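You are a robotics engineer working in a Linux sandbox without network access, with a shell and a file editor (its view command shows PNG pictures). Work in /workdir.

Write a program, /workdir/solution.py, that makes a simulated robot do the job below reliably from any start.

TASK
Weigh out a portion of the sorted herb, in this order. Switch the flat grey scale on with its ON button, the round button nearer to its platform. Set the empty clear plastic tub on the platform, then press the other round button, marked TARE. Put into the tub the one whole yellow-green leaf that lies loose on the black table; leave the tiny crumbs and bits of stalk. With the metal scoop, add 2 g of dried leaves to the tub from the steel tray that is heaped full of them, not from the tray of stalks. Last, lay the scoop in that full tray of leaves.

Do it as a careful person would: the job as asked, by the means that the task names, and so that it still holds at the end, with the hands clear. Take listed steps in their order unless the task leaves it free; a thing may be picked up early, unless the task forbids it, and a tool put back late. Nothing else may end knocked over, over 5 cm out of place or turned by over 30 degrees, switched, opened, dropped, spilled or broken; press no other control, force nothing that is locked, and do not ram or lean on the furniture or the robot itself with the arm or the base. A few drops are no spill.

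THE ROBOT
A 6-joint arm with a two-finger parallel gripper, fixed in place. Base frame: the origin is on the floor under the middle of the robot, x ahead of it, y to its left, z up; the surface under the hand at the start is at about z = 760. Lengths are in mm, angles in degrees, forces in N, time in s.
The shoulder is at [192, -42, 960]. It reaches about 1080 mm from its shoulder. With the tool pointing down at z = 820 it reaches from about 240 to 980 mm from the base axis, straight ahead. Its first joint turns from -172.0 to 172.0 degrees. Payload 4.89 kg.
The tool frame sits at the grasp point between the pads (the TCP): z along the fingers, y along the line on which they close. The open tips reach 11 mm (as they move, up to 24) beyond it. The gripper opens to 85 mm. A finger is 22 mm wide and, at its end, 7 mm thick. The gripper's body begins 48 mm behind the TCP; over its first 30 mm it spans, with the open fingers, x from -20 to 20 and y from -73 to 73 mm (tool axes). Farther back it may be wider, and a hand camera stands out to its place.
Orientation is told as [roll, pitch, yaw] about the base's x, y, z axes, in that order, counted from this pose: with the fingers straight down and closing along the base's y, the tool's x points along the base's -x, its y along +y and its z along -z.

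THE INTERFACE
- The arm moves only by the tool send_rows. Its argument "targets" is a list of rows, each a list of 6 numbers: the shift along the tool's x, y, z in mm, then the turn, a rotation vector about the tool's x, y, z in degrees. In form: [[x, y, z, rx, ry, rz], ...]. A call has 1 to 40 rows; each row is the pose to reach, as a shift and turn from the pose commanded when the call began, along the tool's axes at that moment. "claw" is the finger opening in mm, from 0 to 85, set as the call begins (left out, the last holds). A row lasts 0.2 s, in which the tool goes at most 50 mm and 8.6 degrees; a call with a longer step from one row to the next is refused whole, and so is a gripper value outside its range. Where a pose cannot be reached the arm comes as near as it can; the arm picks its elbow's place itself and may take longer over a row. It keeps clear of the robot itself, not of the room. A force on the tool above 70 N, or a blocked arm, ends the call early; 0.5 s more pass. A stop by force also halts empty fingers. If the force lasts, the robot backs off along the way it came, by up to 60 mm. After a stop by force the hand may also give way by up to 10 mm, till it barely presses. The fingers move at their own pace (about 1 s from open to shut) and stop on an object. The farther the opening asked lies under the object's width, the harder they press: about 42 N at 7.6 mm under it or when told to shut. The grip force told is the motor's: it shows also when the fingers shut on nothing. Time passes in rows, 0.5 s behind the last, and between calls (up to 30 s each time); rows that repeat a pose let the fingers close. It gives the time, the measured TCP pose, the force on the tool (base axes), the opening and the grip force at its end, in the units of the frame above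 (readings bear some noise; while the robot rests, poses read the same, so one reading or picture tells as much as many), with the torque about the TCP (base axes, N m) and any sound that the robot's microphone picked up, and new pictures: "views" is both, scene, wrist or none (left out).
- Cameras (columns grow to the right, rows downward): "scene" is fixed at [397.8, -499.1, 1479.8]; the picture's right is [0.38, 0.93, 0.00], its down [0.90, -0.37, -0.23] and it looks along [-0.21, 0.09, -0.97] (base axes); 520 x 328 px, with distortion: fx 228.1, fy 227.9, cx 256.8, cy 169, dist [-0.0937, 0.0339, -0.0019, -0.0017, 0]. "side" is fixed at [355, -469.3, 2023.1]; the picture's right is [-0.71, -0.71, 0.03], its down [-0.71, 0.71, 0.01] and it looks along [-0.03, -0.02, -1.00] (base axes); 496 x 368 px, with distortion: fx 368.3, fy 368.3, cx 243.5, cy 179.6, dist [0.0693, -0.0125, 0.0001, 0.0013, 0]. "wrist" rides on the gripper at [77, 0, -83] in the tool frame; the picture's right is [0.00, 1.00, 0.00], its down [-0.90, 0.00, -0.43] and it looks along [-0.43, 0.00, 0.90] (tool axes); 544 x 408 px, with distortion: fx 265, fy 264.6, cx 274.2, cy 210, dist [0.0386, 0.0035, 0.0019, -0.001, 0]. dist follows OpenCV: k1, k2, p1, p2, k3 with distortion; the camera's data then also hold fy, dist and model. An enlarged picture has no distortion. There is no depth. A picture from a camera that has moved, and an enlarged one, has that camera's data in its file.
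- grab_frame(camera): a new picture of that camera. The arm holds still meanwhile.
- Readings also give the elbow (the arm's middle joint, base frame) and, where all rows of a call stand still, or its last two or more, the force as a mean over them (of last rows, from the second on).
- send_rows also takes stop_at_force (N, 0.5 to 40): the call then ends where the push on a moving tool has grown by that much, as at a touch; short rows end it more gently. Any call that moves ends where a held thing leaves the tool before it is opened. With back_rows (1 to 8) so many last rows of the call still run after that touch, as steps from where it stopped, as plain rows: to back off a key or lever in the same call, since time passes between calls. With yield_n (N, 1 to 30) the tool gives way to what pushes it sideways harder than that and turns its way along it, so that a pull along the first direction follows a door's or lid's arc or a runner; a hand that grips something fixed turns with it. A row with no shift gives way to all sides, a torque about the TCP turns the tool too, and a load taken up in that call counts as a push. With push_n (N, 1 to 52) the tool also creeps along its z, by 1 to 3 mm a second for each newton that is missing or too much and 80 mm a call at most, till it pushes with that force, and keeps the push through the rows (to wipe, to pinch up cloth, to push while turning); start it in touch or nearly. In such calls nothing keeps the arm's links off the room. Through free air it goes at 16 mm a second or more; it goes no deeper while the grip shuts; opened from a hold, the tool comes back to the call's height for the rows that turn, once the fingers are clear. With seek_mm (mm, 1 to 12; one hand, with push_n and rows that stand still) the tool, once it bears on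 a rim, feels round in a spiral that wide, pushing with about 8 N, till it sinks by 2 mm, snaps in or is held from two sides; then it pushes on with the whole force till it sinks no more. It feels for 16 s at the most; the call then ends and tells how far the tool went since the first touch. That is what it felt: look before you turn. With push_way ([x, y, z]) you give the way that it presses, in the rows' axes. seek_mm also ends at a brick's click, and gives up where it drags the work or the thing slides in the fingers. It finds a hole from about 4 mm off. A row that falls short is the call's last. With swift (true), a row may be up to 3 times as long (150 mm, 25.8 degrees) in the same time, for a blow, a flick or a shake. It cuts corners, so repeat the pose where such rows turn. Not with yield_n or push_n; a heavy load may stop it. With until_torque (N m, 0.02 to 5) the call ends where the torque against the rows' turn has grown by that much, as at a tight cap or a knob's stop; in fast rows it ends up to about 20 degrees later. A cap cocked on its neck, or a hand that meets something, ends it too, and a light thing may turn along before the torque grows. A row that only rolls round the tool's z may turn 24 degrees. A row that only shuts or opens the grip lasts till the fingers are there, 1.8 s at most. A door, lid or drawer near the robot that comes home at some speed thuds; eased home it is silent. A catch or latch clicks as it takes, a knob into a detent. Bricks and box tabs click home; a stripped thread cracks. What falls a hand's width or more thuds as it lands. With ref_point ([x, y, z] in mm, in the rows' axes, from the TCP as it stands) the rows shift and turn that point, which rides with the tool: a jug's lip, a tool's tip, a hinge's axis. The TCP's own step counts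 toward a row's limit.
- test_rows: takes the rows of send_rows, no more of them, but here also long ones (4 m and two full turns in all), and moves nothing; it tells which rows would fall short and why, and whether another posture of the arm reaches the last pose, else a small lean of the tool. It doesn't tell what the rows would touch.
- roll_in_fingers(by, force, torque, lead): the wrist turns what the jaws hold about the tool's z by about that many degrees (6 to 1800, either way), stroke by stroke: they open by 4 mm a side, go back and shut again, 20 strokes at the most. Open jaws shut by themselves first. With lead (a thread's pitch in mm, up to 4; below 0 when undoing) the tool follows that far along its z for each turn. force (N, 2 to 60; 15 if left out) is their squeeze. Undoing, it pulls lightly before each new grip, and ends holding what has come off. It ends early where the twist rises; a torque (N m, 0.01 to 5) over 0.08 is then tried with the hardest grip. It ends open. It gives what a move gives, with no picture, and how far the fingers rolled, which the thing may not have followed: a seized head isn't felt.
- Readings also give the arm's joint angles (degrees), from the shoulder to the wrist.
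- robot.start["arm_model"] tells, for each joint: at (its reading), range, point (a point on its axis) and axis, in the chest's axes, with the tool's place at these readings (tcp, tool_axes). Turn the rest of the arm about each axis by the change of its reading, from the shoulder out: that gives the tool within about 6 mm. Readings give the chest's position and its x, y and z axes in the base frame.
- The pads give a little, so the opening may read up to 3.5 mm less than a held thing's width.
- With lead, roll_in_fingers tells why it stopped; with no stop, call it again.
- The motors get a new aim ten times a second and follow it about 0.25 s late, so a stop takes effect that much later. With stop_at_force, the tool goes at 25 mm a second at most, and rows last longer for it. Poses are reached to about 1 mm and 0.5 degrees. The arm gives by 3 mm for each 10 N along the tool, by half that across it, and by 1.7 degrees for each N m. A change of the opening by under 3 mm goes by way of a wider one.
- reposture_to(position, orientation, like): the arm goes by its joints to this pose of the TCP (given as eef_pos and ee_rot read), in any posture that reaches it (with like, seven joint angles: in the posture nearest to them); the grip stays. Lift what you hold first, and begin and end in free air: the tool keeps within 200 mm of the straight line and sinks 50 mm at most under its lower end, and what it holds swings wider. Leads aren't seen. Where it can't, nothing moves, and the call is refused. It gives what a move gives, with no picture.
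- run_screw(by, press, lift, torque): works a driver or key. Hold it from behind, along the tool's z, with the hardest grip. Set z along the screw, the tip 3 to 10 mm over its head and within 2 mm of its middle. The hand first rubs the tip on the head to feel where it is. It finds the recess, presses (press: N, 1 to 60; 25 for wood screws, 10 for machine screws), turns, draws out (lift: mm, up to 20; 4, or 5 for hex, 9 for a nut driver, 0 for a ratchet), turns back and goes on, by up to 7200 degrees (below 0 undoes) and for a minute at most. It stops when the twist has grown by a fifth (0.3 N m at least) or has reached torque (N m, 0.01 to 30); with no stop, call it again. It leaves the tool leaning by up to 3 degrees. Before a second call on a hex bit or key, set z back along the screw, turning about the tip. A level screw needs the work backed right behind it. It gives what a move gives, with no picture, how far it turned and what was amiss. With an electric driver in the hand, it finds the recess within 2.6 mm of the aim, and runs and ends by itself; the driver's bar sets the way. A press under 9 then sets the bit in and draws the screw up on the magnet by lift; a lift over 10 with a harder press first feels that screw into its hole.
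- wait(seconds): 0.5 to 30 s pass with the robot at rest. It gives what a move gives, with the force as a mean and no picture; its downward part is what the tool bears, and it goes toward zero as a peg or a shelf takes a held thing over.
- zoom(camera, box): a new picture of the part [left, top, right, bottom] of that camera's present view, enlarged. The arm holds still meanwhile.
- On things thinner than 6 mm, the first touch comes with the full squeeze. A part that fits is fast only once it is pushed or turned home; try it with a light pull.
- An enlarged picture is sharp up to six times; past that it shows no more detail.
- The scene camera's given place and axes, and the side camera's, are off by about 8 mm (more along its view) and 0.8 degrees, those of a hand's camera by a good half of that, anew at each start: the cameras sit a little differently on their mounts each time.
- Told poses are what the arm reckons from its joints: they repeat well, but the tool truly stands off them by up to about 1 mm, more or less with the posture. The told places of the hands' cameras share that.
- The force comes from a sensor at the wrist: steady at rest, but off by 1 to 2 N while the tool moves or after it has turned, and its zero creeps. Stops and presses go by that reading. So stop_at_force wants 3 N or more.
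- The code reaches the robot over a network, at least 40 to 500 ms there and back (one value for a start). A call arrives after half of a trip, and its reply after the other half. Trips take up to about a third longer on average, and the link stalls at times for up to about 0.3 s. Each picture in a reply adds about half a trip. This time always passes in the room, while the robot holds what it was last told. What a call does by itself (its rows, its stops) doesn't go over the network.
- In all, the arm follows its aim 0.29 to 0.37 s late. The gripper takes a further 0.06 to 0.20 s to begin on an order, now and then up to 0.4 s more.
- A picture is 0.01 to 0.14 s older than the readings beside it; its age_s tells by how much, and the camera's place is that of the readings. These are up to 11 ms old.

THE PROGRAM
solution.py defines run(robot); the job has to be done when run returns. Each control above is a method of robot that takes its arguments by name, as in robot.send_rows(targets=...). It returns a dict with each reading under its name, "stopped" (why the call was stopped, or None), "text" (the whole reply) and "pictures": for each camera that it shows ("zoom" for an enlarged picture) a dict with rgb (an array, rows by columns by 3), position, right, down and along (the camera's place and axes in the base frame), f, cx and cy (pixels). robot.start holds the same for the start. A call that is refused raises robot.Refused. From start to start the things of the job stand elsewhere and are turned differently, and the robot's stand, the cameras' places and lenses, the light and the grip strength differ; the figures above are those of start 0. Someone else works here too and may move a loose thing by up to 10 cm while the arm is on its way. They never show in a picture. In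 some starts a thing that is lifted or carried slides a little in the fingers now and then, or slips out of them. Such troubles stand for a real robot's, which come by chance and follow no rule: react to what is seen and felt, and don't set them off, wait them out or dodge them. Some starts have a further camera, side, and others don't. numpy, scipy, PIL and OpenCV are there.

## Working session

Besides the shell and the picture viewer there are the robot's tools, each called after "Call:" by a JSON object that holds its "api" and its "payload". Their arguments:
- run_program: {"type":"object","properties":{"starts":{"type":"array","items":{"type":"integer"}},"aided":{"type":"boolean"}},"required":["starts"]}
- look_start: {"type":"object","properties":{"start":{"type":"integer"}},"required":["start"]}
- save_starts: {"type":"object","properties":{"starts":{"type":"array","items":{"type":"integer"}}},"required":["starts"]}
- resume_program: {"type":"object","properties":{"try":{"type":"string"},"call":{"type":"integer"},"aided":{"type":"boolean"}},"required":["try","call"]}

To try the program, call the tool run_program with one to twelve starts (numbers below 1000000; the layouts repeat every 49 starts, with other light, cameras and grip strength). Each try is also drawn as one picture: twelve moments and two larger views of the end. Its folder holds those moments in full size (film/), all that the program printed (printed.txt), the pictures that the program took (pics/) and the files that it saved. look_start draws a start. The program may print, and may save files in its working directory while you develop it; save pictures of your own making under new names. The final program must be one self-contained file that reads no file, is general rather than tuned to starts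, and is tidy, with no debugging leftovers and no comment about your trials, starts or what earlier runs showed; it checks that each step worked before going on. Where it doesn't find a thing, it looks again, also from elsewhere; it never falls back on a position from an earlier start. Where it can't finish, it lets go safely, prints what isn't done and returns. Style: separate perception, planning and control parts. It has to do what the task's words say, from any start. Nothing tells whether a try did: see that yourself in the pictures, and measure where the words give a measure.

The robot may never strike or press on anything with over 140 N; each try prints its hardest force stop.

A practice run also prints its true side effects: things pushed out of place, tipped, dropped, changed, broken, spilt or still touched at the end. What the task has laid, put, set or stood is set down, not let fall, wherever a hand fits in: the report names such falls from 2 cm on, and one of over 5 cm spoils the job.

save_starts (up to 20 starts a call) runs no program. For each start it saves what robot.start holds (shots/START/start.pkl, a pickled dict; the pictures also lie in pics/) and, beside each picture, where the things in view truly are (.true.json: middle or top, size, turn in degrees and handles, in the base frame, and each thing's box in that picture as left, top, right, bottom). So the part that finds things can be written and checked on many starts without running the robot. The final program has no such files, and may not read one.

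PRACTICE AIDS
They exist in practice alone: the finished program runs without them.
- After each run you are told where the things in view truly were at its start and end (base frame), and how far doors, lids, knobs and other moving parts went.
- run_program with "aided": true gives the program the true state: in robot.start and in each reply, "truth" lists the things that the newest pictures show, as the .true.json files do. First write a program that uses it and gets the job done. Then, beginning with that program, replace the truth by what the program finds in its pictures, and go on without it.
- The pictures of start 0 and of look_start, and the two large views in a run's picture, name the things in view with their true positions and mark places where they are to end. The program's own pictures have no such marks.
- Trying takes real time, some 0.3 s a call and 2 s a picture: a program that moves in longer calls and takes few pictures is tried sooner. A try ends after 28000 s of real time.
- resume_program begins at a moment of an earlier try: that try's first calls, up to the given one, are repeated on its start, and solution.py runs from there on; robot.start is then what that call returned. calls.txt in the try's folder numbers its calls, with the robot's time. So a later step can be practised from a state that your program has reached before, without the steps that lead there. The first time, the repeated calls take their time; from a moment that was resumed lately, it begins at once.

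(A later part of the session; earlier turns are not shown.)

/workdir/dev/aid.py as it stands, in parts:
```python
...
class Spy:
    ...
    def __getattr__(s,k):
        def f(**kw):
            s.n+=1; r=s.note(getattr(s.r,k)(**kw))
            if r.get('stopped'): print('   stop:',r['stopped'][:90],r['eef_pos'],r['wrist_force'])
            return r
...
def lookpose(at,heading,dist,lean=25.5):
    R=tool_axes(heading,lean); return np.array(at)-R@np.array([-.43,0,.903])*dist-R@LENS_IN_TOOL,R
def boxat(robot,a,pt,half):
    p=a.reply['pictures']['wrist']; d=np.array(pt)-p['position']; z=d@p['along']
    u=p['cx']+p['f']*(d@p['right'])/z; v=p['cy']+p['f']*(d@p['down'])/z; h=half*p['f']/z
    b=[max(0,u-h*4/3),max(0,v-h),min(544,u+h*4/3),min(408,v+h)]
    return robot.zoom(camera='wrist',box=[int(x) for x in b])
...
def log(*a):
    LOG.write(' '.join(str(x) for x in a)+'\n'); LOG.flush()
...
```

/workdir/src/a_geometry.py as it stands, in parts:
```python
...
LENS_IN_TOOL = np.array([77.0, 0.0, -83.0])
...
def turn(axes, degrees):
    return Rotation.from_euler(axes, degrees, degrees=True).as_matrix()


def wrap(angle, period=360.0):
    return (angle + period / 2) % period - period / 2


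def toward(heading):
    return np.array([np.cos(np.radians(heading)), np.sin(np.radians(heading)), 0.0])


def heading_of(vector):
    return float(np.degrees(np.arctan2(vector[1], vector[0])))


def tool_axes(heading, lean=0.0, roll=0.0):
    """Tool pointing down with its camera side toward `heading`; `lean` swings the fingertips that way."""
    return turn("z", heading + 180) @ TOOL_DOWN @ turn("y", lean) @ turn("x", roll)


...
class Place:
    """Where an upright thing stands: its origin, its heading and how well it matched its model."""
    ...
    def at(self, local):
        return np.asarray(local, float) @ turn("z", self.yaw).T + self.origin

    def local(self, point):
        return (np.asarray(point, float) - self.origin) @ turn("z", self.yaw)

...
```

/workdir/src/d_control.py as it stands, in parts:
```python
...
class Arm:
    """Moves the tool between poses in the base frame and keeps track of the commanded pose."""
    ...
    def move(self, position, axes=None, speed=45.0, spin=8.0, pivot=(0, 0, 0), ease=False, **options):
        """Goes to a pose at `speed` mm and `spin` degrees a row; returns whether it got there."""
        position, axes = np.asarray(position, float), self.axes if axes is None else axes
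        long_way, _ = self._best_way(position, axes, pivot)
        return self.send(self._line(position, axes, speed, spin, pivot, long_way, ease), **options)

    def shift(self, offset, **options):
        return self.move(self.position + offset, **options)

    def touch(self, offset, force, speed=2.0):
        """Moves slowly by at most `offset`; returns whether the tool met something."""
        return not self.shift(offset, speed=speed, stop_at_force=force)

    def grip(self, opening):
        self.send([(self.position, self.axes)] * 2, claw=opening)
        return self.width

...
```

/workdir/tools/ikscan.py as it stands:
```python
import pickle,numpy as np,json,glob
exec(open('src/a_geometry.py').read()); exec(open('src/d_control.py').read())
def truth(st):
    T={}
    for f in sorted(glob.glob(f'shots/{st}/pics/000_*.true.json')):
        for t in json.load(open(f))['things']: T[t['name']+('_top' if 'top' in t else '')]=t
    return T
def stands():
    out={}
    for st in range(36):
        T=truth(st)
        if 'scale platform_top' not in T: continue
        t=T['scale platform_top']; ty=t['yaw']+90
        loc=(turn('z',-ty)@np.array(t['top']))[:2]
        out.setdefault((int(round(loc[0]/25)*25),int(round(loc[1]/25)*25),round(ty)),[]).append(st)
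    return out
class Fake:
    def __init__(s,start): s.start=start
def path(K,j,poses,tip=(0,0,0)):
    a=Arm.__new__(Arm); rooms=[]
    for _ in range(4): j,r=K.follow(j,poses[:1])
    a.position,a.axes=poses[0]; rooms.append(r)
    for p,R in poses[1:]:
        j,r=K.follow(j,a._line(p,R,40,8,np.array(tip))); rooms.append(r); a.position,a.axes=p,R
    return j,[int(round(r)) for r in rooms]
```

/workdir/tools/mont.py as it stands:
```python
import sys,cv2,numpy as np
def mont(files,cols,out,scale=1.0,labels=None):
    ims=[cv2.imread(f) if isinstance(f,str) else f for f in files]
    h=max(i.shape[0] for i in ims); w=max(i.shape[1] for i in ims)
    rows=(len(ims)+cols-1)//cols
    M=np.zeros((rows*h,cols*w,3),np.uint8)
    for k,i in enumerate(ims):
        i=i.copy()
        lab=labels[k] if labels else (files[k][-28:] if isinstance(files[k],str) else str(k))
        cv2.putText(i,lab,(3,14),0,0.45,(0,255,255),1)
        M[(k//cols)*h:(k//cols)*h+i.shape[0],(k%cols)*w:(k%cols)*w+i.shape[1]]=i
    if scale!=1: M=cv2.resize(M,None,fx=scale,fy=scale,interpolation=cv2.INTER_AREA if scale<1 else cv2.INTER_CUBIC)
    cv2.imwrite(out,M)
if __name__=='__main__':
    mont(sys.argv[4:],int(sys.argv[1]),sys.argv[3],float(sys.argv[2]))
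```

View /workdir/view/a.png

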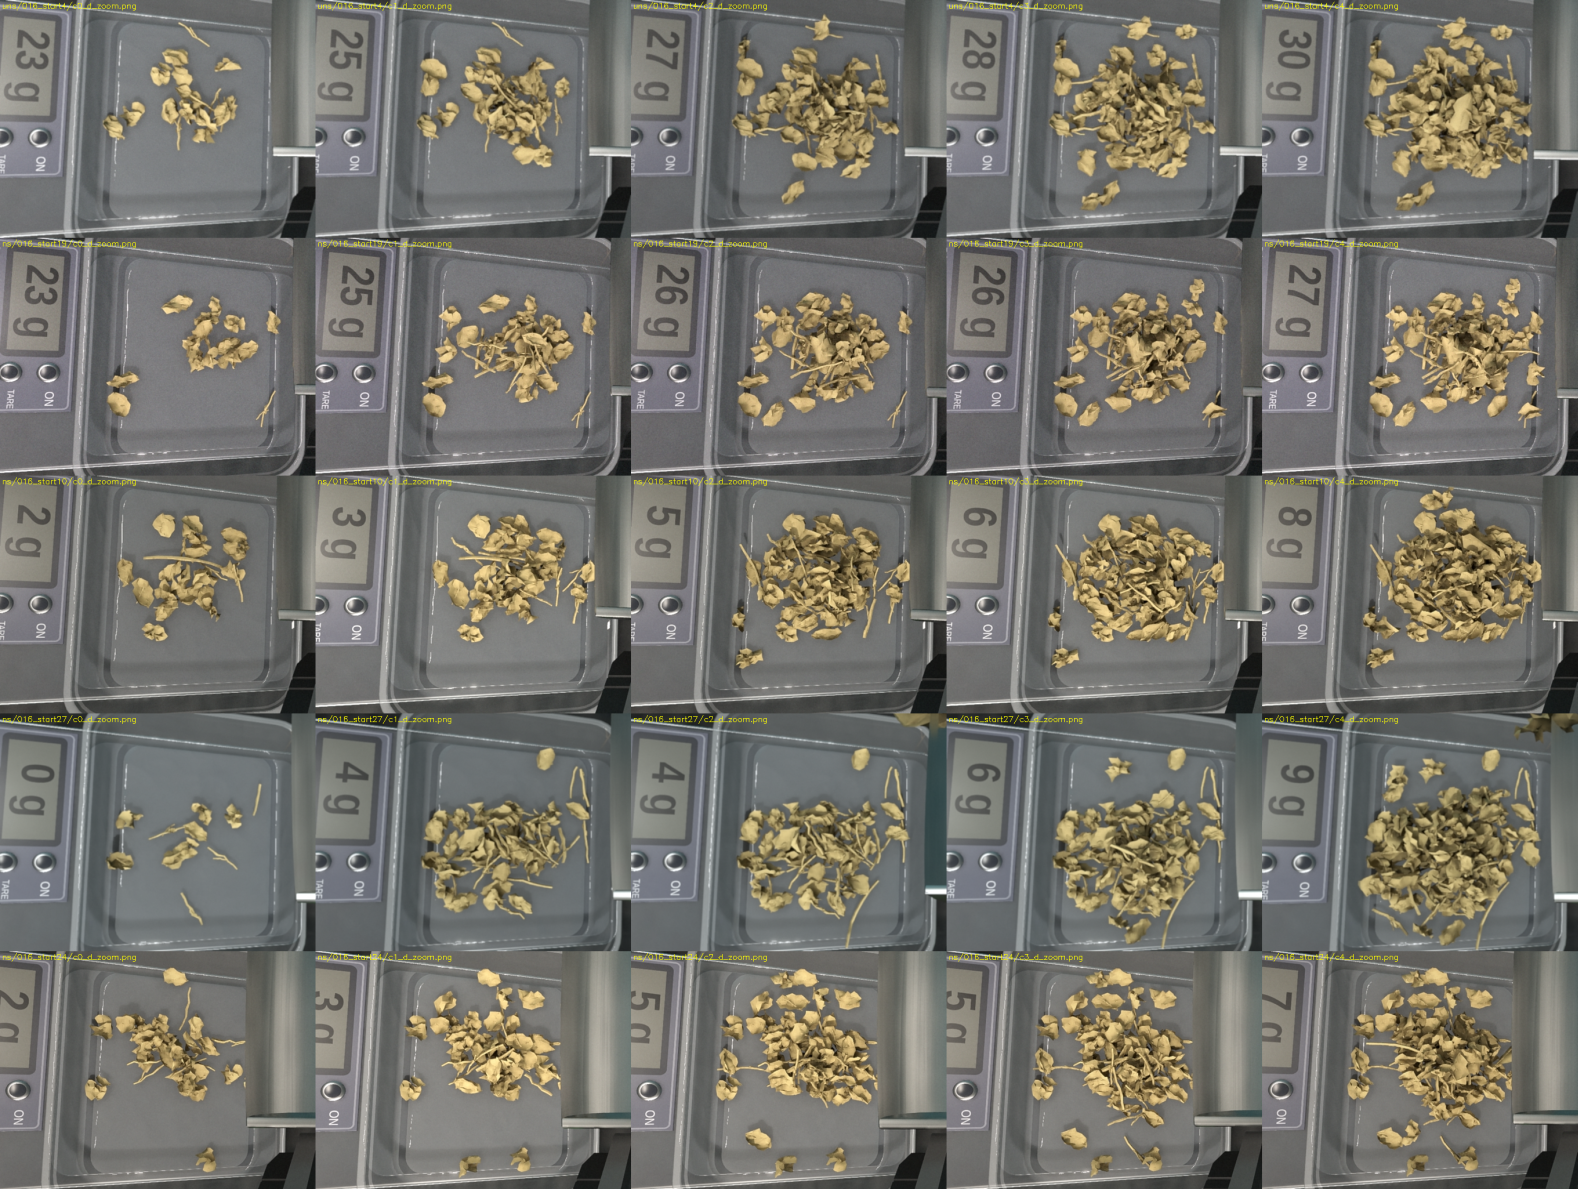

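```bash
cd /workdir && df -h /workdir | tail -1; python3 - <<'E'
exec(open('tools/ikscan.py').read())
rows=[]
for st in range(36):
    T=truth(st); s=pickle.load(open(f'shots/{st}/start.pkl','rb'))
    t=T['scale platform_top']; ty=t['yaw']+90; S=Place(*t['top'][:2],760,ty); R=turn('z',-ty)
    e=R@np.array(s['eef_pos'])
    def rel(n):
        if n not in T: return [np.nan]*3
        return list(S.local(T[n]['centre'])[:2])+[wrap(T[n]['yaw']-ty)]
    rows.append([np.hypot(*e[:2]),heading_of(e),e[2],*s['ee_rot'],*rel('weighing tub'),*rel('stemmed leaf'),*rel('tea scoop'),'side' in s['pictures']])
rows=np.array(rows,float); np.set_printoptions(suppress=True,linewidth=200)
print('r az z rot3 tub3 leaf3 scoop3'); print(np.nanmin(rows,0).round()); print(np.nanmax(rows,0).round()); print(np.isnan(rows).sum(0))
print(rows[:,12:15].round().astype(int).tolist())
allT={}
for st in range(36):
    T=truth(st); t=T['scale platform_top']; S=Place(*t['top'][:2],760,t['yaw']+90)
    for n,v in T.items():
        if 'centre' in v and 'size' in v and n not in allT: allT[n]=(S.local(v['centre']).round().astype(int).tolist(),[int(x) for x in v['size']])
print(allT)
E
python3 -c "
import json;print(json.load(open('/workdir/shots/4/pics/000_wrist.json')))"
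```

```text
/dev/vda        252G  2.2G   79G   3% /
r az z rot3 tub3 leaf3 scoop3
[ 441.  -60.  996.   -0.   -0.   -0. -189. -388. -173. -200.  115. -178. -194.  141. -164.    1.]
[ 776.   23. 1122.    0.    0.    0.   16. -178.  172.   46.  429.  175.  -15.  554.  179.    1.]
[0 0 0 0 0 0 0 0 0 0 0 0 0 0 0 0]
[[-194, 491, -57], [-143, 141, -4], [-66, 264, 78], [-55, 465, -7], [-94, 470, 122], [-99, 456, -146], [-137, 293, 118], [-64, 273, 150], [-41, 413, -57], [-107, 520, 179], [-66, 516, -99], [-74, 520, -151], [-177, 305, -164], [-122, 312, -127], [-194, 455, -21], [-171, 496, 66], [-126, 293, 130], [-153, 353, 7], [-47, 554, -103], [-63, 142, 7], [-71, 501, -44], [-188, 225, -44], [-170, 308, -3], [-79, 405, -47], [-70, 272, 107], [-93, 217, -87], [-122, 290, -2], [-66, 237, -93], [-130, 533, -128], [-66, 503, 52], [-123, 424, -10], [-56, 511, 93], [-166, 324, 117], [-66, 233, 15], [-170, 398, -22], [-15, 272, 71]]
{'weighing tub': ([-81, -317, 22], [148, 188, 44]), 'stemmed leaf': ([-22, 141, 3], [44, 26, 6]), 'tea scoop': ([-194, 491, 17], [169, 59, 35]), 'herb tray': ([260, 294, 22], [226, 320, 45]), 'kitchen scale': ([-31, 0, 10], [164, 232, 21]), 'small screw lid': ([79, -340, 7], [76, 76, 14]), 'stalk end': ([71, 98, 1], [24, 9, 2]), 'stalk tray': ([285, 64, 22], [226, 320, 45]), 'leaf crumb': ([91, 160, 1], [10, 6, 1]), 'leaf jar': ([206, 542, 126], [146, 146, 252]), 'open packing jar': ([144, -414, 52], [76, 76, 105])}
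{'position': [250.7, -541.5, 1124.9], 'right': [0.0005, 1.0, 0.0005], 'down': [0.903, -0.0007, 0.4296], 'along': [0.4296, 0.0003, -0.903], 'f': 265.0, 'cx': 274.2, 'cy': 210.0, 'fy': 264.6, 'dist': [0.0386, 0.0035, 0.0019, -0.001, 0], 'model': 'radial', 'age_s': 0.028}
```

```bash
cd /workdir && python3 tools/mont.py 3 0.85 view/a.png runs/016_start4/{final_wrist,pregrasp,held}.png runs/016_start19/{final_tray,pregrasp,c0_c_look}.png
```

```text
(no output)
```

View /workdir/view/a.png

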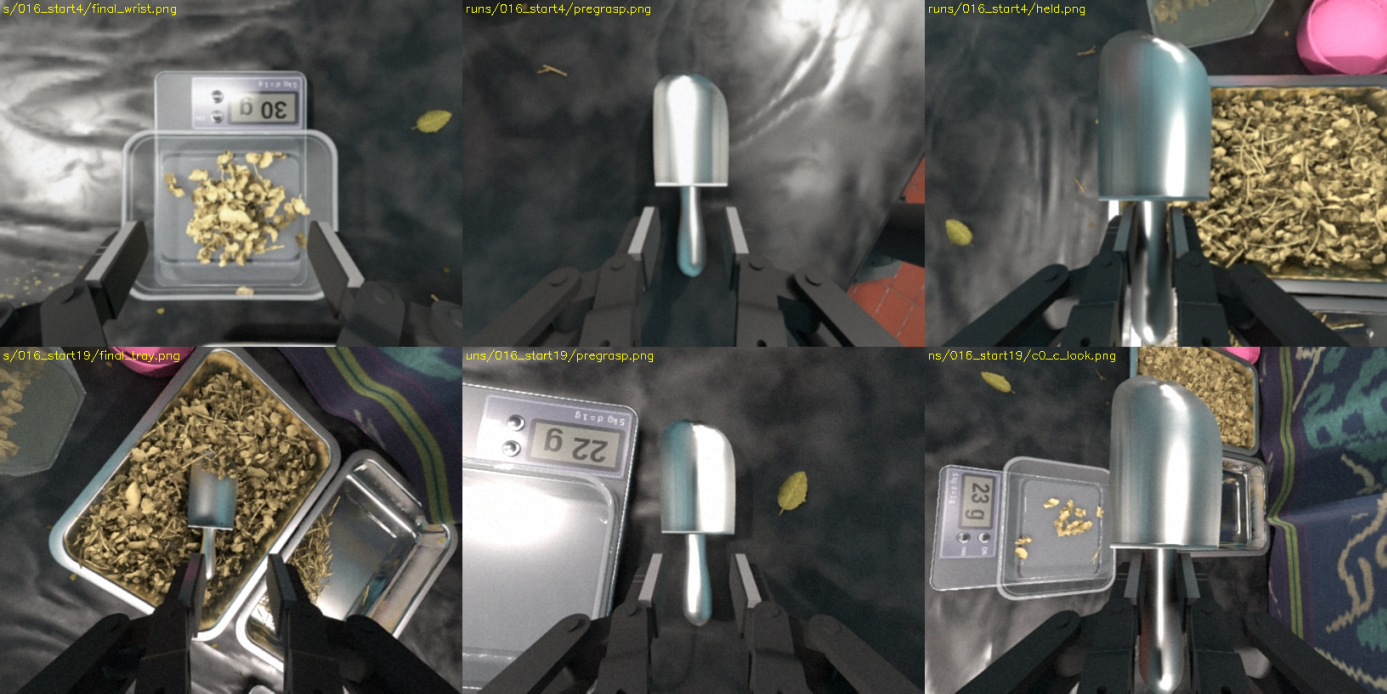

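```bash
cd /workdir && cat > dev/e15.py <<'E'
REC=[]
def rec(tag,robot,a,r=None,cam='wrist'):
    r=r or a.reply; p=dict(r['pictures'][cam]); p['png']=cv2.imencode('.png',p.pop('rgb')[...,::-1])[1].tobytes()
    REC.append(dict(tag=tag,pic=p,eef_pos=a.reply['eef_pos'],ee_rot=a.reply['ee_rot'],width=a.reply['width'],truth=dict(robot.T),keys=list(r.keys())))
    pickle.dump(REC,open('rec.pkl','wb'))
def above(at,heading,h,lean=12.5):
    R=tool_axes(heading,lean); return np.array([at[0],at[1],760+h])-R@LENS_IN_TOOL,R
def run(robot):
    robot=Spy(robot); a=Arm(robot); T=robot.T
    def see(tag,p,R=None,zoom=None,**kw):
        R=a.axes if R is None else R
        room=a.room(p,R)
        if room<3: log('tight',tag,room)
        a.move(p,R,views='wrist',**kw); rec(tag,robot,a)
        for k,(pt,half) in enumerate(zoom or []):
            try: rec(f'{tag}_z{k}',robot,a,boxat(robot,a,pt,half),'zoom')
            except robot.Refused as e: log('zoom refused',tag,e)
    rec('start',robot,a,robot.start)
    az=heading_of(a.position); a.move([*a.position[:2],1150])
    for k in (0,55,-55): see(f'pan{k}',toward(az)*520+[0,0,1150],tool_axes(az+180+k))
    top=np.array(T['scale platform_top']['top']); ty=T['scale platform_top']['yaw']+90
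    S=Place(*top[:2],760,ty); sz=[(S.at([-31,0,20]),135)]
    see('cal270',*above(S.at([-31,0,0]),ty+270,320),zoom=sz)
    see('right',*above(S.at([-90,-230,0]),ty+180,480))
    see('mid',*above(S.at([-90,90,0]),ty+180,480),zoom=sz)
    see('left',*above(S.at([-90,380,0]),ty+180,480))
    see('back',*above(S.at([60,200,0]),ty+180,450,0))
    see('cal90',*above(S.at([-31,0,0]),ty+90,320),zoom=sz)
    dz=[(S.at([-108,33,19]),45)]
    def press(b,tag):
        see(tag+'_before',b+[0,0,110],tool_axes(ty+90),claw=0,zoom=dz); a.move(b+[0,0,30]); a.touch([0,0,-15],6); log(a.reply.get('heard'))
        see(tag+'_after',b+[0,0,110],zoom=dz)
    press(S.at([-98,-15,19]),'on')
    a.shift([0,0,60],claw=85)
    see('tub_top',*above(T['weighing tub']['centre'],ty+180,330))
    for k in range(3):
        tub=np.array(T['weighing tub']['centre']); yaw=T['weighing tub']['yaw']
        n=yaw if abs(wrap(yaw-ty-180))<90 else yaw+180
        g=tub+toward(n)*70; g[2]=805; R=tool_axes(n-90,0,-13)
        see(f'tub_pre{k}',g-R[:,2]*110,R,claw=36)
        if np.linalg.norm(T['weighing tub']['centre']-tub)<2: break
    a.move(g-R[:,2]*40); see('tub_at',g,speed=10); a.grip(0)
    see('tub_lift',a.position+[0,0,55],speed=15); log('tub',a.width,a.reply['wrist_force'],a.reply['moment'])
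    Rz=turn('z',wrap(ty+180-n)); g2=top+toward(ty+180)*71; g2[2]=805+21
    see('tub_over',g2+[0,0,34],Rz@R,speed=30); a.move(g2+[0,0,10],speed=15); a.touch([0,0,-16],3)
    a.grip(30); a.shift(-a.axes[:,2]*60,speed=15)
    see('tub_on',*above(S.at([-31,0,0]),ty+90,320),claw=85,zoom=dz)
    press(S.at([-119,-15,19]),'tare')
    for k in range(3):
        lf=np.array(T['stemmed leaf']['centre']); yaw=T['stemmed leaf']['yaw']; hd=yaw if abs(wrap(yaw-ty-170))<90 else yaw+180
        if k==0: see('leaf_top',lf+[0,0,150],tool_axes(hd),claw=40)
        see(f'leaf_pre{k}',lf+[0,0,85],tool_axes(hd),claw=40)
        if np.linalg.norm(T['stemmed leaf']['centre']-lf)<2: break
    a.move([*lf[:2],792]); a.touch([0,0,-14],4); a.shift([0,0,3]); a.grip(20); log('leaf',a.width,a.reply['gripper_force'])
    see('leaf_lift',a.position+[0,0,75],speed=15)
    a.move(S.at([0,-40,100]),tool_axes(ty+90),speed=30); a.move(S.at([0,-40,51]),speed=10); a.grip(40); a.shift([0,0,70],speed=20)
    see('leaf_in',*above(S.at([-31,0,0]),ty+90,320),claw=85,zoom=[(S.at([-30,0,23]),90)])
    def grasp(L,tag):
        for k in range(3):
            sc=T['tea scoop']; c=np.array(sc['centre']); c[2]=760; dr=wrap(sc['yaw']+180)
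            h=c-toward(dr)*(28.4+23.5*np.sin(np.radians(L))+11*np.cos(np.radians(L)))+[0,0,28]
            for off in (0,6,-6,12,-12):
                R=tool_axes(dr+off,L)
                if a.room(h+[0,0,130],R)>3: break
            if k==0: see(tag+'_top',h+[0,0,150],R,claw=36,zoom=[(c+[0,0,15],100)])
            see(f'{tag}_pre{k}',h+[0,0,60],R,claw=36)
            if np.linalg.norm(np.array(T['tea scoop']['centre'][:2])-c[:2])<2: break
        a.move(h,speed=10,stop_at_force=5); a.grip(24)
        a.shift(toward(dr)*10,speed=2); a.grip(0); log(tag,L,off,a.width); return dr+off
    sc=T['tea scoop']; c=np.array(sc['centre']); dr=wrap(sc['yaw']+180)
    see('scoop_high',*above(c,ty+180,330))
    if int(robot.start['eef_pos'][0]) in (328,555):
        for hd in (270,225,180,135,90):
            for lean in (25.5,-20):
                see(f'model{hd}_{lean}',*lookpose(c,ty+hd,230,lean),zoom=[(c,80)])
        a.shift([0,0,80])
    wrist=c-toward(dr)*170; d=lambda p:np.linalg.norm(S.local(p)[:2])
    if d(wrist)>max(400,d(c)) or np.hypot(*wrist[:2])<330:
        hd=grasp(0,'upright'); a.shift([0,0,50],speed=15)
        z=a.position[2]; a.move([*S.at([-40,240,0])[:2],z],tool_axes(ty+90),speed=30); a.shift([0,0,-42],speed=15); a.touch([0,0,-12],3); a.grip(36)
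        see('swung',a.position+[0,0,110])
    grasp(30,'scoop'); see('scoop_lift',a.position+[0,0,100],speed=15)
    G=turn('x',-12)@tool_axes(0,30); tip=G.T@np.array([122.5,0,-21])
    def pose(t,pitch,roll=0,hd=90):
        R=turn('z',ty+hd)@turn('y',pitch)@turn('x',roll)@G
        return t-R@tip,R
    see('held_tray',*pose(S.at([210,330,200]),-5),speed=35,spin=7); rec('held_tray_z',robot,a,robot.zoom(camera='wrist',box=[110,0,440,248]),'zoom')
    see('held_tray2',*pose(S.at([240,330,200]),-5)); rec('held_tray2_z',robot,a,robot.zoom(camera='wrist',box=[110,0,440,248]),'zoom')
    see('held_look',*pose(S.at([35,75,290]),0,-14),speed=35,spin=7,zoom=[(S.at([-45,0,23]),100)])
    a.move(*pose(S.at([-40,360,100]),0)); a.move(*pose(S.at([-40,360,12]),0),speed=10); a.grip(36); a.shift([0,0,100]); a.move(a.position+[0,0,100],tool_axes(ty+90,70))
E
cat src/a_geometry.py src/d_control.py dev/aid.py dev/e15.py > solution.py; sed -i "s/if r.get('stopped'): print(/if r.get('stopped'): log(/" dev/aid.py solution.py
```

```text
(no output)
```

Call:
{"api": "run_program", "payload": {"starts": [0,1,2,3,4,6,9,12,17,18,19,27], "aided": true}}

```text
start 0: the program crashed; ended at 129 s after 62 calls; force stops 0; side effects: none; picture: runs/017_start0/film.png
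truly, at the start (base frame, mm): scale power button middle [190.0, -564.0, 777.0], slid to -0.0 (shut 0.0, open 2.0); weighing tub middle [-13.0, -790.0, 782.0], turned -51.0 degrees; scale platform top [269.0, -623.0, 781.0], turned -135.0 degrees; scale tare button middle [175.0, -549.0, 777.0], slid to -0.0 (shut 0.0, open 2.0); stemmed leaf middle [353.0, -508.0, 763.0], turned -1.0 degrees; tea scoop middle [479.0, -139.0, 777.0], turned -102.0 degrees; herb tray middle [661.0, -599.0, 782.0], turned -135.0 degrees; herb tray top [661.0, -599.0, 763.0], turned -135.0 degrees; kitchen scale middle [247.0, -601.0, 770.0], turned -135.0 degrees
truly, at the end (base frame, mm): weighing tub middle [267.0, -624.0, 803.0], turned -46.0 degrees; scale platform top [269.0, -623.0, 781.0], turned -135.0 degrees; stemmed leaf middle [241.0, -651.0, 787.0], turned -135.0 degrees; tea scoop middle [422.0, -295.0, 772.0], turned -86.0 degrees; herb tray middle [661.0, -599.0, 782.0], turned -135.0 degrees; herb tray top [661.0, -599.0, 763.0], turned -135.0 degrees; stalk end middle [516.0, -457.0, 761.0], turned -100.0 degrees; leaf crumb middle [585.0, -416.0, 761.0], turned -35.0 degrees; leaf crumb middle [651.0, -403.0, 761.0], turned -115.0 degrees; stalk end middle [639.0, -337.0, 761.0], turned -35.0 degrees; leaf jar middle [798.0, -387.0, 886.0], turned -123.0 degrees; stalk tray middle [517.0, -779.0, 782.0], turned -135.0 degrees; kitchen scale middle [247.0, -601.0, 770.0], turned -135.0 degrees; screw lid middle [880.0, -561.0, 772.0], turned -105.0 degrees; screw lid middle [973.0, -424.0, 1003.0], turned -127.0 degrees
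truly, parts that move: scale power button slides from 0 (shut) to 2 (open) mm: -0 at the start, -0 to 1.2 on the way, -0 at the end; scale tare button slides from 0 (shut) to 2 (open) mm: -0 at the start, -0 to 1.4 on the way, -0 at the end; syrup pump slides from 0 (shut) to 13 (open) mm: -0 at the start, -0 to -0 on the way, -0 at the end
Traceback (most recent call last):
  File "solution.py", line 385, in run
    see('held_tray',*pose(S.at([210,330,200]),-5),speed=35,spin=7); rec('held_tray_z',robot,a,robot.zoom(camera='wrist',box=[110,0,440,248]),'zoom')
    ~~~^^^^^^^^^^^^^^^^^^^^^^^^^^^^^^^^^^^^^^^^^^^^^^^^^^^^^^^^^^^
  File "solution.py", line 312, in see
    a.move(p,R,views='wrist',**kw); rec(tag,robot,a)
    ~~~~~~^^^^^^^^^^^^^^^^^^^^^^^^
  File "solution.py", line 218, in move
    return self.send(self._line(position, axes, speed, spin, pivot, long_way, ease), **options)
           ~~~~~~~~~^^^^^^^^^^^^^^^^^^^^^^^^^^^^^^^^^^^^^^^^^^^^^^^^^^^^^^^^^^^^^^^^^^^^^^^^^^^
  File "solution.py", line 189, in send
    self._after_stop([(self.position, self.axes)] + batch)
    ~~~~~~~~~~~~~~~~^^^^^^^^^^^^^^^^^^^^^^^^^^^^^^^^^^^^^^
  File "solution.py", line 199, in _after_stop
    raise Dropped()
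<run_path>.Dropped

start 1: the program ran to its end; ended at 135 s after 72 calls; force stops 0; side effects: none; picture: runs/017_start1/film.png
truly, at the start (base frame, mm): scale power button middle [484.0, -315.0, 777.0], slid to -0.0 (shut 0.0, open 2.0); weighing tub middle [484.0, -551.0, 782.0], turned 96.0 degrees; scale platform top [581.0, -300.0, 781.0], turned -90.0 degrees; scale tare button middle [462.0, -315.0, 777.0], slid to -0.0 (shut 0.0, open 2.0); stemmed leaf middle [605.0, -164.0, 763.0], turned -108.0 degrees; tea scoop middle [438.0, -159.0, 777.0], turned -4.0 degrees; herb tray middle [841.0, -6.0, 782.0], turned -90.0 degrees; herb tray top [841.0, -6.0, 763.0], turned -90.0 degrees; kitchen scale middle [550.0, -300.0, 770.0], turned -90.0 degrees; small screw lid middle [660.0, -640.0, 767.0], turned -90.0 degrees
truly, at the end (base frame, mm): scale power button middle [484.0, -315.0, 777.0], slid to -0.0 (shut 0.0, open 2.0); weighing tub middle [587.0, -305.0, 803.0], turned 178.0 degrees; scale platform top [581.0, -300.0, 781.0], turned -90.0 degrees; scale tare button middle [462.0, -315.0, 777.0], slid to -0.0 (shut 0.0, open 2.0); stemmed leaf middle [584.0, -342.0, 787.0], turned 70.0 degrees; tea scoop middle [551.0, -28.0, 778.0], turned -94.0 degrees; herb tray middle [841.0, -6.0, 782.0], turned -90.0 degrees; herb tray top [841.0, -6.0, 763.0], turned -90.0 degrees; leaf crumb middle [658.0, 70.0, 761.0], turned 10.0 degrees; stalk end middle [652.0, -202.0, 761.0], turned 60.0 degrees; kitchen scale middle [550.0, -300.0, 770.0], turned -90.0 degrees; leaf jar middle [788.0, 241.0, 886.0], turned -78.0 degrees; stalk tray middle [866.0, -235.0, 782.0], turned -90.0 degrees
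truly, parts that move: scale power button slides from 0 (shut) to 2 (open) mm: -0 at the start, -0 to 1.3 on the way, -0 at the end; scale tare button slides from 0 (shut) to 2 (open) mm: -0 at the start, -0 to 1.2 on the way, -0 at the end; syrup pump slides from 0 (shut) to 13 (open) mm: -0 at the start, -0 to -0 on the way, -0 at the end

start 2: the program ran to its end; ended at 169 s after 85 calls; force stops 0; side effects: none; picture: runs/017_start2/film.png
truly, at the start (base frame, mm): scale power button middle [226.0, -600.0, 777.0], slid to -0.0 (shut 0.0, open 2.0); weighing tub middle [93.0, -698.0, 782.0], turned 41.0 degrees; scale platform top [305.0, -658.0, 781.0], turned -135.0 degrees; scale tare button middle [210.0, -584.0, 777.0], slid to -0.0 (shut 0.0, open 2.0); stemmed leaf middle [331.0, -368.0, 763.0], turned -155.0 degrees; tea scoop middle [445.0, -425.0, 777.0], turned 33.0 degrees; herb tray middle [697.0, -634.0, 782.0], turned -135.0 degrees; herb tray top [697.0, -634.0, 763.0], turned -135.0 degrees; kitchen scale middle [283.0, -636.0, 770.0], turned -135.0 degrees; stalk end middle [425.0, -639.0, 761.0], turned 15.0 degrees; stalk tray middle [552.0, -814.0, 782.0], turned -135.0 degrees
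truly, at the end (base frame, mm): scale power button middle [226.0, -600.0, 777.0], slid to -0.0 (shut 0.0, open 2.0); weighing tub middle [306.0, -658.0, 803.0], turned -45.0 degrees; scale platform top [305.0, -658.0, 781.0], turned -135.0 degrees; scale tare button middle [210.0, -584.0, 777.0], slid to -0.0 (shut 0.0, open 2.0); stemmed leaf middle [275.0, -688.0, 787.0], turned 44.0 degrees; tea scoop middle [477.0, -439.0, 777.0], turned -137.0 degrees; herb tray middle [697.0, -634.0, 782.0], turned -135.0 degrees; herb tray top [697.0, -634.0, 763.0], turned -135.0 degrees; kitchen scale middle [283.0, -636.0, 770.0], turned -135.0 degrees; stalk end middle [675.0, -372.0, 761.0], turned -35.0 degrees; leaf jar middle [834.0, -422.0, 886.0], turned -123.0 degrees; stalk tray middle [552.0, -814.0, 782.0], turned -135.0 degrees
truly, parts that move: scale power button slides from 0 (shut) to 2 (open) mm: -0 at the start, -0 to 1.3 on the way, -0 at the end; scale tare button slides from 0 (shut) to 2 (open) mm: -0 at the start, -0 to 1.3 on the way, -0 at the end; syrup pump slides from 0 (shut) to 13 (open) mm: -0 at the start, -0 to -0 on the way, -0 at the end

start 3: the program ran to its end; ended at 125 s after 74 calls; force stops 0; side effects: none; picture: runs/017_start3/film.png
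truly, at the start (base frame, mm): weighing tub middle [10.0, -629.0, 782.0], turned 127.0 degrees; scale platform top [305.0, -588.0, 781.0], turned -135.0 degrees; stemmed leaf middle [404.0, -453.0, 763.0], turned -30.0 degrees; tea scoop middle [595.0, -220.0, 777.0], turned -52.0 degrees; herb tray middle [697.0, -564.0, 782.0], turned -135.0 degrees; herb tray top [697.0, -564.0, 763.0], turned -135.0 degrees; stalk end middle [552.0, -422.0, 761.0], turned -100.0 degrees; leaf crumb middle [482.0, -539.0, 761.0], turned -85.0 degrees; leaf jar middle [834.0, -351.0, 886.0], turned -123.0 degrees; stalk end middle [424.0, -569.0, 761.0], turned 15.0 degrees; kitchen scale middle [283.0, -566.0, 770.0], turned -135.0 degrees
truly, at the end (base frame, mm): scale power button middle [226.0, -529.0, 777.0], slid to -0.0 (shut 0.0, open 2.0); weighing tub middle [10.0, -629.0, 782.0], turned 127.0 degrees; scale platform top [305.0, -588.0, 781.0], turned -135.0 degrees; scale tare button middle [210.0, -514.0, 777.0], slid to -0.0 (shut 0.0, open 2.0); stemmed leaf middle [276.0, -615.0, 784.0], turned -135.0 degrees; tea scoop middle [482.0, -372.0, 777.0], turned -136.0 degrees; herb tray middle [697.0, -564.0, 782.0], turned -135.0 degrees; herb tray top [697.0, -564.0, 763.0], turned -135.0 degrees; kitchen scale middle [283.0, -566.0, 770.0], turned -135.0 degrees; leaf jar middle [834.0, -351.0, 886.0], turned -123.0 degrees; stalk tray middle [552.0, -744.0, 782.0], turned -135.0 degrees
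truly, parts that move: scale power button slides from 0 (shut) to 2 (open) mm: -0 at the start, -0 to 1.2 on the way, -0 at the end; scale tare button slides from 0 (shut) to 2 (open) mm: -0 at the start, -0 to 1.2 on the way, -0 at the end; syrup pump slides from 0 (shut) to 13 (open) mm: -0 at the start, -0 to -0 on the way, -0 at the end

start 4: the program ran to its end; ended at 212 s after 106 calls; force stops 0; side effects: none; picture: runs/017_start4/film.png
truly, at the start (base frame, mm): scale power button middle [584.0, -265.0, 777.0], slid to -0.0 (shut 0.0, open 2.0); weighing tub middle [503.0, -633.0, 782.0], turned -84.0 degrees; scale platform top [681.0, -250.0, 781.0], turned -90.0 degrees; scale tare button middle [562.0, -265.0, 777.0], slid to -0.0 (shut 0.0, open 2.0); stemmed leaf middle [598.0, -19.0, 763.0], turned 137.0 degrees; tea scoop middle [587.0, 220.0, 777.0], turned 122.0 degrees; herb tray middle [941.0, 44.0, 782.0], turned -90.0 degrees; herb tray top [941.0, 44.0, 763.0], turned -90.0 degrees
truly, at the end (base frame, mm): scale power button middle [584.0, -265.0, 777.0], slid to -0.0 (shut 0.0, open 2.0); weighing tub middle [681.0, -250.0, 803.0], turned 0.0 degrees; scale platform top [681.0, -250.0, 781.0], turned -90.0 degrees; scale tare button middle [562.0, -265.0, 777.0], slid to -0.0 (shut 0.0, open 2.0); stemmed leaf middle [556.0, 23.0, 763.0], turned 132.0 degrees; tea scoop middle [648.0, 28.0, 777.0], turned -92.0 degrees; herb tray middle [941.0, 44.0, 782.0], turned -90.0 degrees; herb tray top [941.0, 44.0, 763.0], turned -90.0 degrees; leaf crumb middle [758.0, 120.0, 761.0], turned 10.0 degrees; kitchen scale middle [650.0, -250.0, 770.0], turned -90.0 degrees; stalk end middle [740.0, 214.0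, 761.0], turned 10.0 degrees; leaf jar middle [888.0, 291.0, 886.0], turned -78.0 degrees; stalk tray middle [966.0, -185.0, 782.0], turned -90.0 degrees
truly, parts that move: scale power button slides from 0 (shut) to 2 (open) mm: -0 at the start, -0 to 1.2 on the way, -0 at the end; scale tare button slides from 0 (shut) to 2 (open) mm: -0 at the start, -0 to 1.2 on the way, -0 at the end; syrup pump slides from 0 (shut) to 13 (open) mm: -0 at the start, -0 to -0 on the way, -0 at the end

start 6: the program ran to its end; ended at 153 s after 85 calls; force stops 0; side effects: none; picture: runs/017_start6/film.png
truly, at the start (base frame, mm): weighing tub middle [21.0, -816.0, 782.0], turned -133.0 degrees; scale platform top [270.0, -694.0, 781.0], turned -135.0 degrees; stemmed leaf middle [538.0, -423.0, 763.0], turned 20.0 degrees; tea scoop middle [380.0, -390.0, 777.0], turned 73.0 degrees; herb tray middle [661.0, -670.0, 782.0], turned -135.0 degrees; herb tray top [661.0, -670.0, 763.0], turned -135.0 degrees; stalk end middle [639.0, -407.0, 761.0], turned -35.0 degrees; leaf crumb middle [586.0, -486.0, 761.0], turned -35.0 degrees; stalk end middle [516.0, -528.0, 761.0], turned -100.0 degrees; leaf jar middle [798.0, -457.0, 886.0], turned -123.0 degrees
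truly, at the end (base frame, mm): scale power button middle [190.0, -635.0, 777.0], slid to -0.0 (shut 0.0, open 2.0); weighing tub middle [270.0, -695.0, 803.0], turned -46.0 degrees; scale platform top [270.0, -694.0, 781.0], turned -135.0 degrees; scale tare button middle [175.0, -620.0, 777.0], slid to -0.0 (shut 0.0, open 2.0); stemmed leaf middle [240.0, -723.0, 787.0], turned -135.0 degrees; tea scoop middle [442.0, -475.0, 777.0], turned -137.0 degrees; herb tray middle [661.0, -670.0, 782.0], turned -135.0 degrees; herb tray top [661.0, -670.0, 763.0], turned -135.0 degrees; stalk end middle [389.0, -675.0, 761.0], turned 15.0 degrees; kitchen scale middle [248.0, -672.0, 770.0], turned -135.0 degrees; leaf jar middle [798.0, -457.0, 886.0], turned -123.0 degrees; stalk tray middle [517.0, -849.0, 782.0], turned -135.0 degrees
truly, parts that move: scale power button slides from 0 (shut) to 2 (open) mm: -0 at the start, -0 to 1.3 on the way, -0 at the end; scale tare button slides from 0 (shut) to 2 (open) mm: -0 at the start, -0 to 1.2 on the way, -0 at the end; syrup pump slides from 0 (shut) to 13 (open) mm: -0 at the start, -0 to -0 on the way, -0 at the end

start 9: the program ran to its end; ended at 167 s after 85 calls; force stops 0; side effects: none; picture: runs/017_start9/film.png
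truly, at the start (base frame, mm): scale power button middle [190.0, -564.0, 777.0], slid to -0.0 (shut 0.0, open 2.0); weighing tub middle [15.0, -675.0, 782.0], turned 72.0 degrees; scale platform top [270.0, -623.0, 781.0], turned -135.0 degrees; scale tare button middle [175.0, -549.0, 777.0], slid to -0.0 (shut 0.0, open 2.0); stemmed leaf middle [494.0, -275.0, 763.0], turned -171.0 degrees; tea scoop middle [562.0, -179.0, 777.0], turned 134.0 degrees; herb tray middle [661.0, -599.0, 782.0], turned -135.0 degrees; herb tray top [661.0, -599.0, 763.0], turned -135.0 degrees; kitchen scale middle [248.0, -601.0, 770.0], turned -135.0 degrees
truly, at the end (base frame, mm): scale power button middle [190.0, -564.0, 777.0], slid to -0.0 (shut 0.0, open 2.0); weighing tub middle [270.0, -623.0, 803.0], turned 135.0 degrees; scale platform top [270.0, -623.0, 781.0], turned -135.0 degrees; scale tare button middle [175.0, -549.0, 777.0], slid to -0.0 (shut 0.0, open 2.0); stemmed leaf middle [428.0, -323.0, 763.0], turned -176.0 degrees; tea scoop middle [438.0, -400.0, 778.0], turned -136.0 degrees; herb tray middle [661.0, -599.0, 782.0], turned -135.0 degrees; herb tray top [661.0, -599.0, 763.0], turned -135.0 degrees; stalk end middle [389.0, -604.0, 761.0], turned 15.0 degrees; kitchen scale middle [248.0, -601.0, 770.0], turned -135.0 degrees; leaf jar middle [798.0, -387.0, 886.0], turned -123.0 degrees; stalk tray middle [517.0, -779.0, 782.0], turned -135.0 degrees
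truly, parts that move: scale power button slides from 0 (shut) to 2 (open) mm: -0 at the start, -0 to 1.2 on the way, -0 at the end; scale tare button slides from 0 (shut) to 2 (open) mm: -0 at the start, -0 to 1.3 on the way, -0 at the end; syrup pump slides from 0 (shut) to 13 (open) mm: -0 at the start, -0 to -0 on the way, -0 at the end

start 12: the program ran to its end; ended at 144 s after 85 calls; force stops 0; side effects: none; picture: runs/017_start12/film.png
truly, at the start (base frame, mm): weighing tub middle [476.0, -575.0, 782.0], turned -5.0 degrees; scale platform top [581.0, -250.0, 781.0], turned -90.0 degrees; stemmed leaf middle [541.0, -86.0, 763.0], turned -44.0 degrees; tea scoop middle [404.0, 55.0, 777.0], turned -164.0 degrees; herb tray middle [841.0, 44.0, 782.0], turned -90.0 degrees; herb tray top [841.0, 44.0, 763.0], turned -90.0 degrees; leaf jar middle [788.0, 291.0, 886.0], turned -78.0 degrees
truly, at the end (base frame, mm): scale power button middle [483.0, -265.0, 777.0], slid to -0.0 (shut 0.0, open 2.0); weighing tub middle [581.0, -251.0, 803.0], turned 0.0 degrees; scale platform top [581.0, -250.0, 781.0], turned -90.0 degrees; scale tare button middle [462.0, -265.0, 777.0], slid to -0.0 (shut 0.0, open 2.0); stemmed leaf middle [581.0, -290.0, 787.0], turned -90.0 degrees; tea scoop middle [548.0, 27.0, 777.0], turned -92.0 degrees; herb tray middle [841.0, 44.0, 782.0], turned -90.0 degrees; herb tray top [841.0, 44.0, 763.0], turned -90.0 degrees; kitchen scale middle [550.0, -250.0, 770.0], turned -90.0 degrees; stalk end middle [640.0, 214.0, 761.0], turned 10.0 degrees; leaf jar middle [788.0, 291.0, 886.0], turned -78.0 degrees; stalk tray middle [866.0, -186.0, 782.0], turned -90.0 degrees
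truly, parts that move: scale power button slides from 0 (shut) to 2 (open) mm: -0 at the start, -0 to 1.2 on the way, -0 at the end; scale tare button slides from 0 (shut) to 2 (open) mm: -0 at the start, -0 to 1.2 on the way, -0 at the end; syrup pump slides from 0 (shut) to 13 (open) mm: -0 at the start, -0 to -0 on the way, -0 at the end

start 17: the program ran to its end; ended at 138 s after 72 calls; force stops 0; side effects: none; picture: runs/017_start17/film.png
truly, at the start (base frame, mm): scale power button middle [190.0, -635.0, 777.0], slid to -0.0 (shut 0.0, open 2.0); weighing tub middle [-1.0, -849.0, 782.0], turned 35.0 degrees; scale platform top [270.0, -694.0, 781.0], turned -135.0 degrees; scale tare button middle [175.0, -620.0, 777.0], slid to -0.0 (shut 0.0, open 2.0); stemmed leaf middle [387.0, -470.0, 763.0], turned -19.0 degrees; tea scoop middle [411.0, -336.0, 777.0], turned -38.0 degrees; herb tray middle [661.0, -670.0, 782.0], turned -135.0 degrees; herb tray top [661.0, -670.0, 763.0], turned -135.0 degrees; kitchen scale middle [248.0, -672.0, 770.0], turned -135.0 degrees
truly, at the end (base frame, mm): scale power button middle [190.0, -635.0, 777.0], slid to -0.0 (shut 0.0, open 2.0); weighing tub middle [-1.0, -849.0, 782.0], turned 35.0 degrees; scale platform top [270.0, -694.0, 781.0], turned -135.0 degrees; scale tare button middle [175.0, -620.0, 777.0], slid to -0.0 (shut 0.0, open 2.0); stemmed leaf middle [243.0, -721.0, 784.0], turned -135.0 degrees; tea scoop middle [443.0, -475.0, 777.0], turned -137.0 degrees; herb tray middle [661.0, -670.0, 782.0], turned -135.0 degrees; herb tray top [661.0, -670.0, 763.0], turned -135.0 degrees; leaf crumb middle [586.0, -486.0, 761.0], turned -35.0 degrees; kitchen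 scale middle [248.0, -672.0, 770.0], turned -135.0 degrees; stalk end middle [639.0, -407.0, 761.0], turned -35.0 degrees; leaf jar middle [798.0, -457.0, 886.0], turned -123.0 degrees; stalk tray middle [517.0, -849.0, 782.0], turned -135.0 degrees
truly, parts that move: scale power button slides from 0 (shut) to 2 (open) mm: -0 at the start, -0 to 1.4 on the way, -0 at the end; scale tare button slides from 0 (shut) to 2 (open) mm: -0 at the start, -0 to 1.4 on the way, -0 at the end; syrup pump slides from 0 (shut) to 13 (open) mm: -0 at the start, -0 to -0 on the way, -0 at the end

start 18: the program ran to its end; ended at 133 s after 72 calls; force stops 0; side effects: none; picture: runs/017_start18/film.png
truly, at the start (base frame, mm): weighing tub middle [-18.0, -659.0, 782.0], turned -97.0 degrees; scale platform top [234.0, -588.0, 781.0], turned -135.0 degrees; scale tare button middle [140.0, -514.0, 777.0], slid to -0.0 (shut 0.0, open 2.0); stemmed leaf middle [481.0, -338.0, 763.0], turned -60.0 degrees; tea scoop middle [593.0, -163.0, 777.0], turned -148.0 degrees; herb tray middle [626.0, -563.0, 782.0], turned -135.0 degrees; herb tray top [626.0, -563.0, 763.0], turned -135.0 degrees; small screw lid middle [50.0, -884.0, 767.0], turned -135.0 degrees; open packing jar middle [43.0, -983.0, 812.0], turned -120.0 degrees; filter bag pack middle [-247.0, -955.0, 773.0]; syrup pump middle [228.0, -1048.0, 924.0], slid to -0.0 (shut 0.0, open 13.0)
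truly, at the end (base frame, mm): scale power button middle [155.0, -529.0, 777.0], slid to -0.0 (shut 0.0, open 2.0); weighing tub middle [-18.0, -659.0, 782.0], turned -97.0 degrees; scale platform top [234.0, -588.0, 781.0], turned -135.0 degrees; scale tare button middle [140.0, -514.0, 777.0], slid to -0.0 (shut 0.0, open 2.0); stemmed leaf middle [572.0, -335.0, 763.0], turned -62.0 degrees; tea scoop middle [408.0, -372.0, 777.0], turned -136.0 degrees; herb tray middle [626.0, -563.0, 782.0], turned -135.0 degrees; herb tray top [626.0, -563.0, 763.0], turned -135.0 degrees; kitchen scale middle [212.0, -566.0, 770.0], turned -135.0 degrees; stalk end middle [604.0, -301.0, 761.0], turned -35.0 degrees; leaf jar middle [763.0, -351.0, 886.0], turned -123.0 degrees; stalk tray middle [481.0, -743.0, 782.0], turned -135.0 degrees
truly, parts that move: scale tare button slides from 0 (shut) to 2 (open) mm: -0 at the start, -0 to 1.4 on the way, -0 at the end; syrup pump slides from 0 (shut) to 13 (open) mm: -0 at the start, -0 to -0 on the way, -0 at the end; scale power button slides from 0 (shut) to 2 (open) mm: -0 at the start, -0 to 1.2 on the way, -0 at the end

start 19: the program ran to its end; ended at 157 s after 72 calls; force stops 0; side effects: none; picture: runs/017_start19/film.png
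truly, at the start (base frame, mm): weighing tub middle [524.0, -605.0, 782.0], turned -100.0 degrees; scale platform top [631.0, -250.0, 781.0], turned -90.0 degrees; scale tare button middle [512.0, -265.0, 777.0], slid to -0.0 (shut 0.0, open 2.0); stemmed leaf middle [538.0, -29.0, 763.0], turned 157.0 degrees; tea scoop middle [568.0, -108.0, 777.0], turned 7.0 degrees; herb tray middle [891.0, 44.0, 782.0], turned -90.0 degrees; herb tray top [891.0, 44.0, 763.0], turned -90.0 degrees
truly, at the end (base frame, mm): scale power button middle [534.0, -265.0, 777.0], slid to -0.0 (shut 0.0, open 2.0); weighing tub middle [577.0, -680.0, 782.0], turned -100.0 degrees; scale platform top [631.0, -250.0, 781.0], turned -90.0 degrees; scale tare button middle [512.0, -265.0, 777.0], slid to -0.0 (shut 0.0, open 2.0); stemmed leaf middle [631.0, -292.0, 784.0], turned 90.0 degrees; tea scoop middle [599.0, 27.0, 777.0], turned -92.0 degrees; herb tray middle [891.0, 44.0, 782.0], turned -90.0 degrees; herb tray top [891.0, 44.0, 763.0], turned -90.0 degrees; stalk end middle [702.0, -152.0, 761.0], turned 60.0 degrees; kitchen scale middle [600.0, -250.0, 770.0], turned -90.0 degrees; leaf jar middle [838.0, 291.0, 886.0], turned -78.0 degrees; stalk tray middle [916.0, -185.0, 782.0], turned -90.0 degrees
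truly, parts that move: scale tare button slides from 0 (shut) to 2 (open) mm: -0 at the start, -0 to 1.4 on the way, -0 at the end; scale power button slides from 0 (shut) to 2 (open) mm: -0 at the start, -0 to 1.4 on the way, -0 at the end; syrup pump slides from 0 (shut) to 13 (open) mm: -0 at the start, -0 to -0 on the way, -0 at the end

start 27: the program crashed; ended at 157 s after 82 calls; force stops 0; side effects: none; picture: runs/017_start27/film.png
truly, at the start (base frame, mm): scale power button middle [533.0, -265.0, 777.0], slid to -0.0 (shut 0.0, open 2.0); weighing tub middle [467.0, -607.0, 782.0], turned 74.0 degrees; scale platform top [631.0, -250.0, 781.0], turned -90.0 degrees; scale tare button middle [512.0, -265.0, 777.0], slid to -0.0 (shut 0.0, open 2.0); stemmed leaf middle [509.0, 163.0, 763.0], turned -38.0 degrees; tea scoop middle [565.0, -13.0, 777.0], turned -93.0 degrees; herb tray middle [891.0, 44.0, 782.0], turned -90.0 degrees; herb tray top [891.0, 44.0, 763.0], turned -90.0 degrees; kitchen scale middle [600.0, -250.0, 770.0], turned -90.0 degrees; stalk end middle [702.0, -152.0, 761.0], turned 60.0 degrees; stalk end middle [689.0, 41.0, 761.0], turned -55.0 degrees
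truly, at the end (base frame, mm): weighing tub middle [631.0, -249.0, 803.0], turned 0.0 degrees; scale platform top [631.0, -250.0, 781.0], turned -90.0 degrees; stemmed leaf middle [631.0, -290.0, 787.0], turned -106.0 degrees; tea scoop middle [567.0, -19.0, 777.0], turned -95.0 degrees; herb tray middle [891.0, 44.0, 782.0], turned -90.0 degrees; herb tray top [891.0, 44.0, 763.0], turned -90.0 degrees; leaf crumb middle [702.0, -10.0, 761.0], turned 70.0 degrees; stalk end middle [689.0, 41.0, 761.0], turned -55.0 degrees; leaf crumb middle [722.0, -90.0, 761.0], turned -40.0 degrees; stalk end middle [702.0, -152.0, 761.0], turned 60.0 degrees; kitchen scale middle [600.0, -250.0, 770.0], turned -90.0 degrees; leaf crumb middle [708.0, 120.0, 761.0], turned 10.0 degrees; leaf crumb middle [745.0, 175.0, 761.0], turned -70.0 degrees; stalk tray middle [916.0, -186.0, 782.0], turned -90.0 degrees; leaf jar middle [838.0, 291.0, 886.0], turned -78.0 degrees
truly, parts that move: scale power button slides from 0 (shut) to 2 (open) mm: -0 at the start, -0 to 1.3 on the way, -0 at the end; scale tare button slides from 0 (shut) to 2 (open) mm: -0 at the start, -0 to 1.3 on the way, -0 at the end; syrup pump slides from 0 (shut) to 13 (open) mm: -0 at the start, -0 to -0 on the way, -0 at the end
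Traceback (most recent call last):
  File "solution.py", line 380, in run
    grasp(30,'scoop'); see('scoop_lift',a.position+[0,0,100],speed=15)
                       ~~~^^^^^^^^^^^^^^^^^^^^^^^^^^^^^^^^^^^^^^^^^^^^
  File "solution.py", line 312, in see
    a.move(p,R,views='wrist',**kw); rec(tag,robot,a)
    ~~~~~~^^^^^^^^^^^^^^^^^^^^^^^^
  File "solution.py", line 218, in move
    return self.send(self._line(position, axes, speed, spin, pivot, long_way, ease), **options)
           ~~~~~~~~~^^^^^^^^^^^^^^^^^^^^^^^^^^^^^^^^^^^^^^^^^^^^^^^^^^^^^^^^^^^^^^^^^^^^^^^^^^^
  File "solution.py", line 189, in send
    self._after_stop([(self.position, self.axes)] + batch)
    ~~~~~~~~~~~~~~~~^^^^^^^^^^^^^^^^^^^^^^^^^^^^^^^^^^^^^^
  File "solution.py", line 199, in _after_stop
    raise Dropped()
<run_path>.Dropped
```

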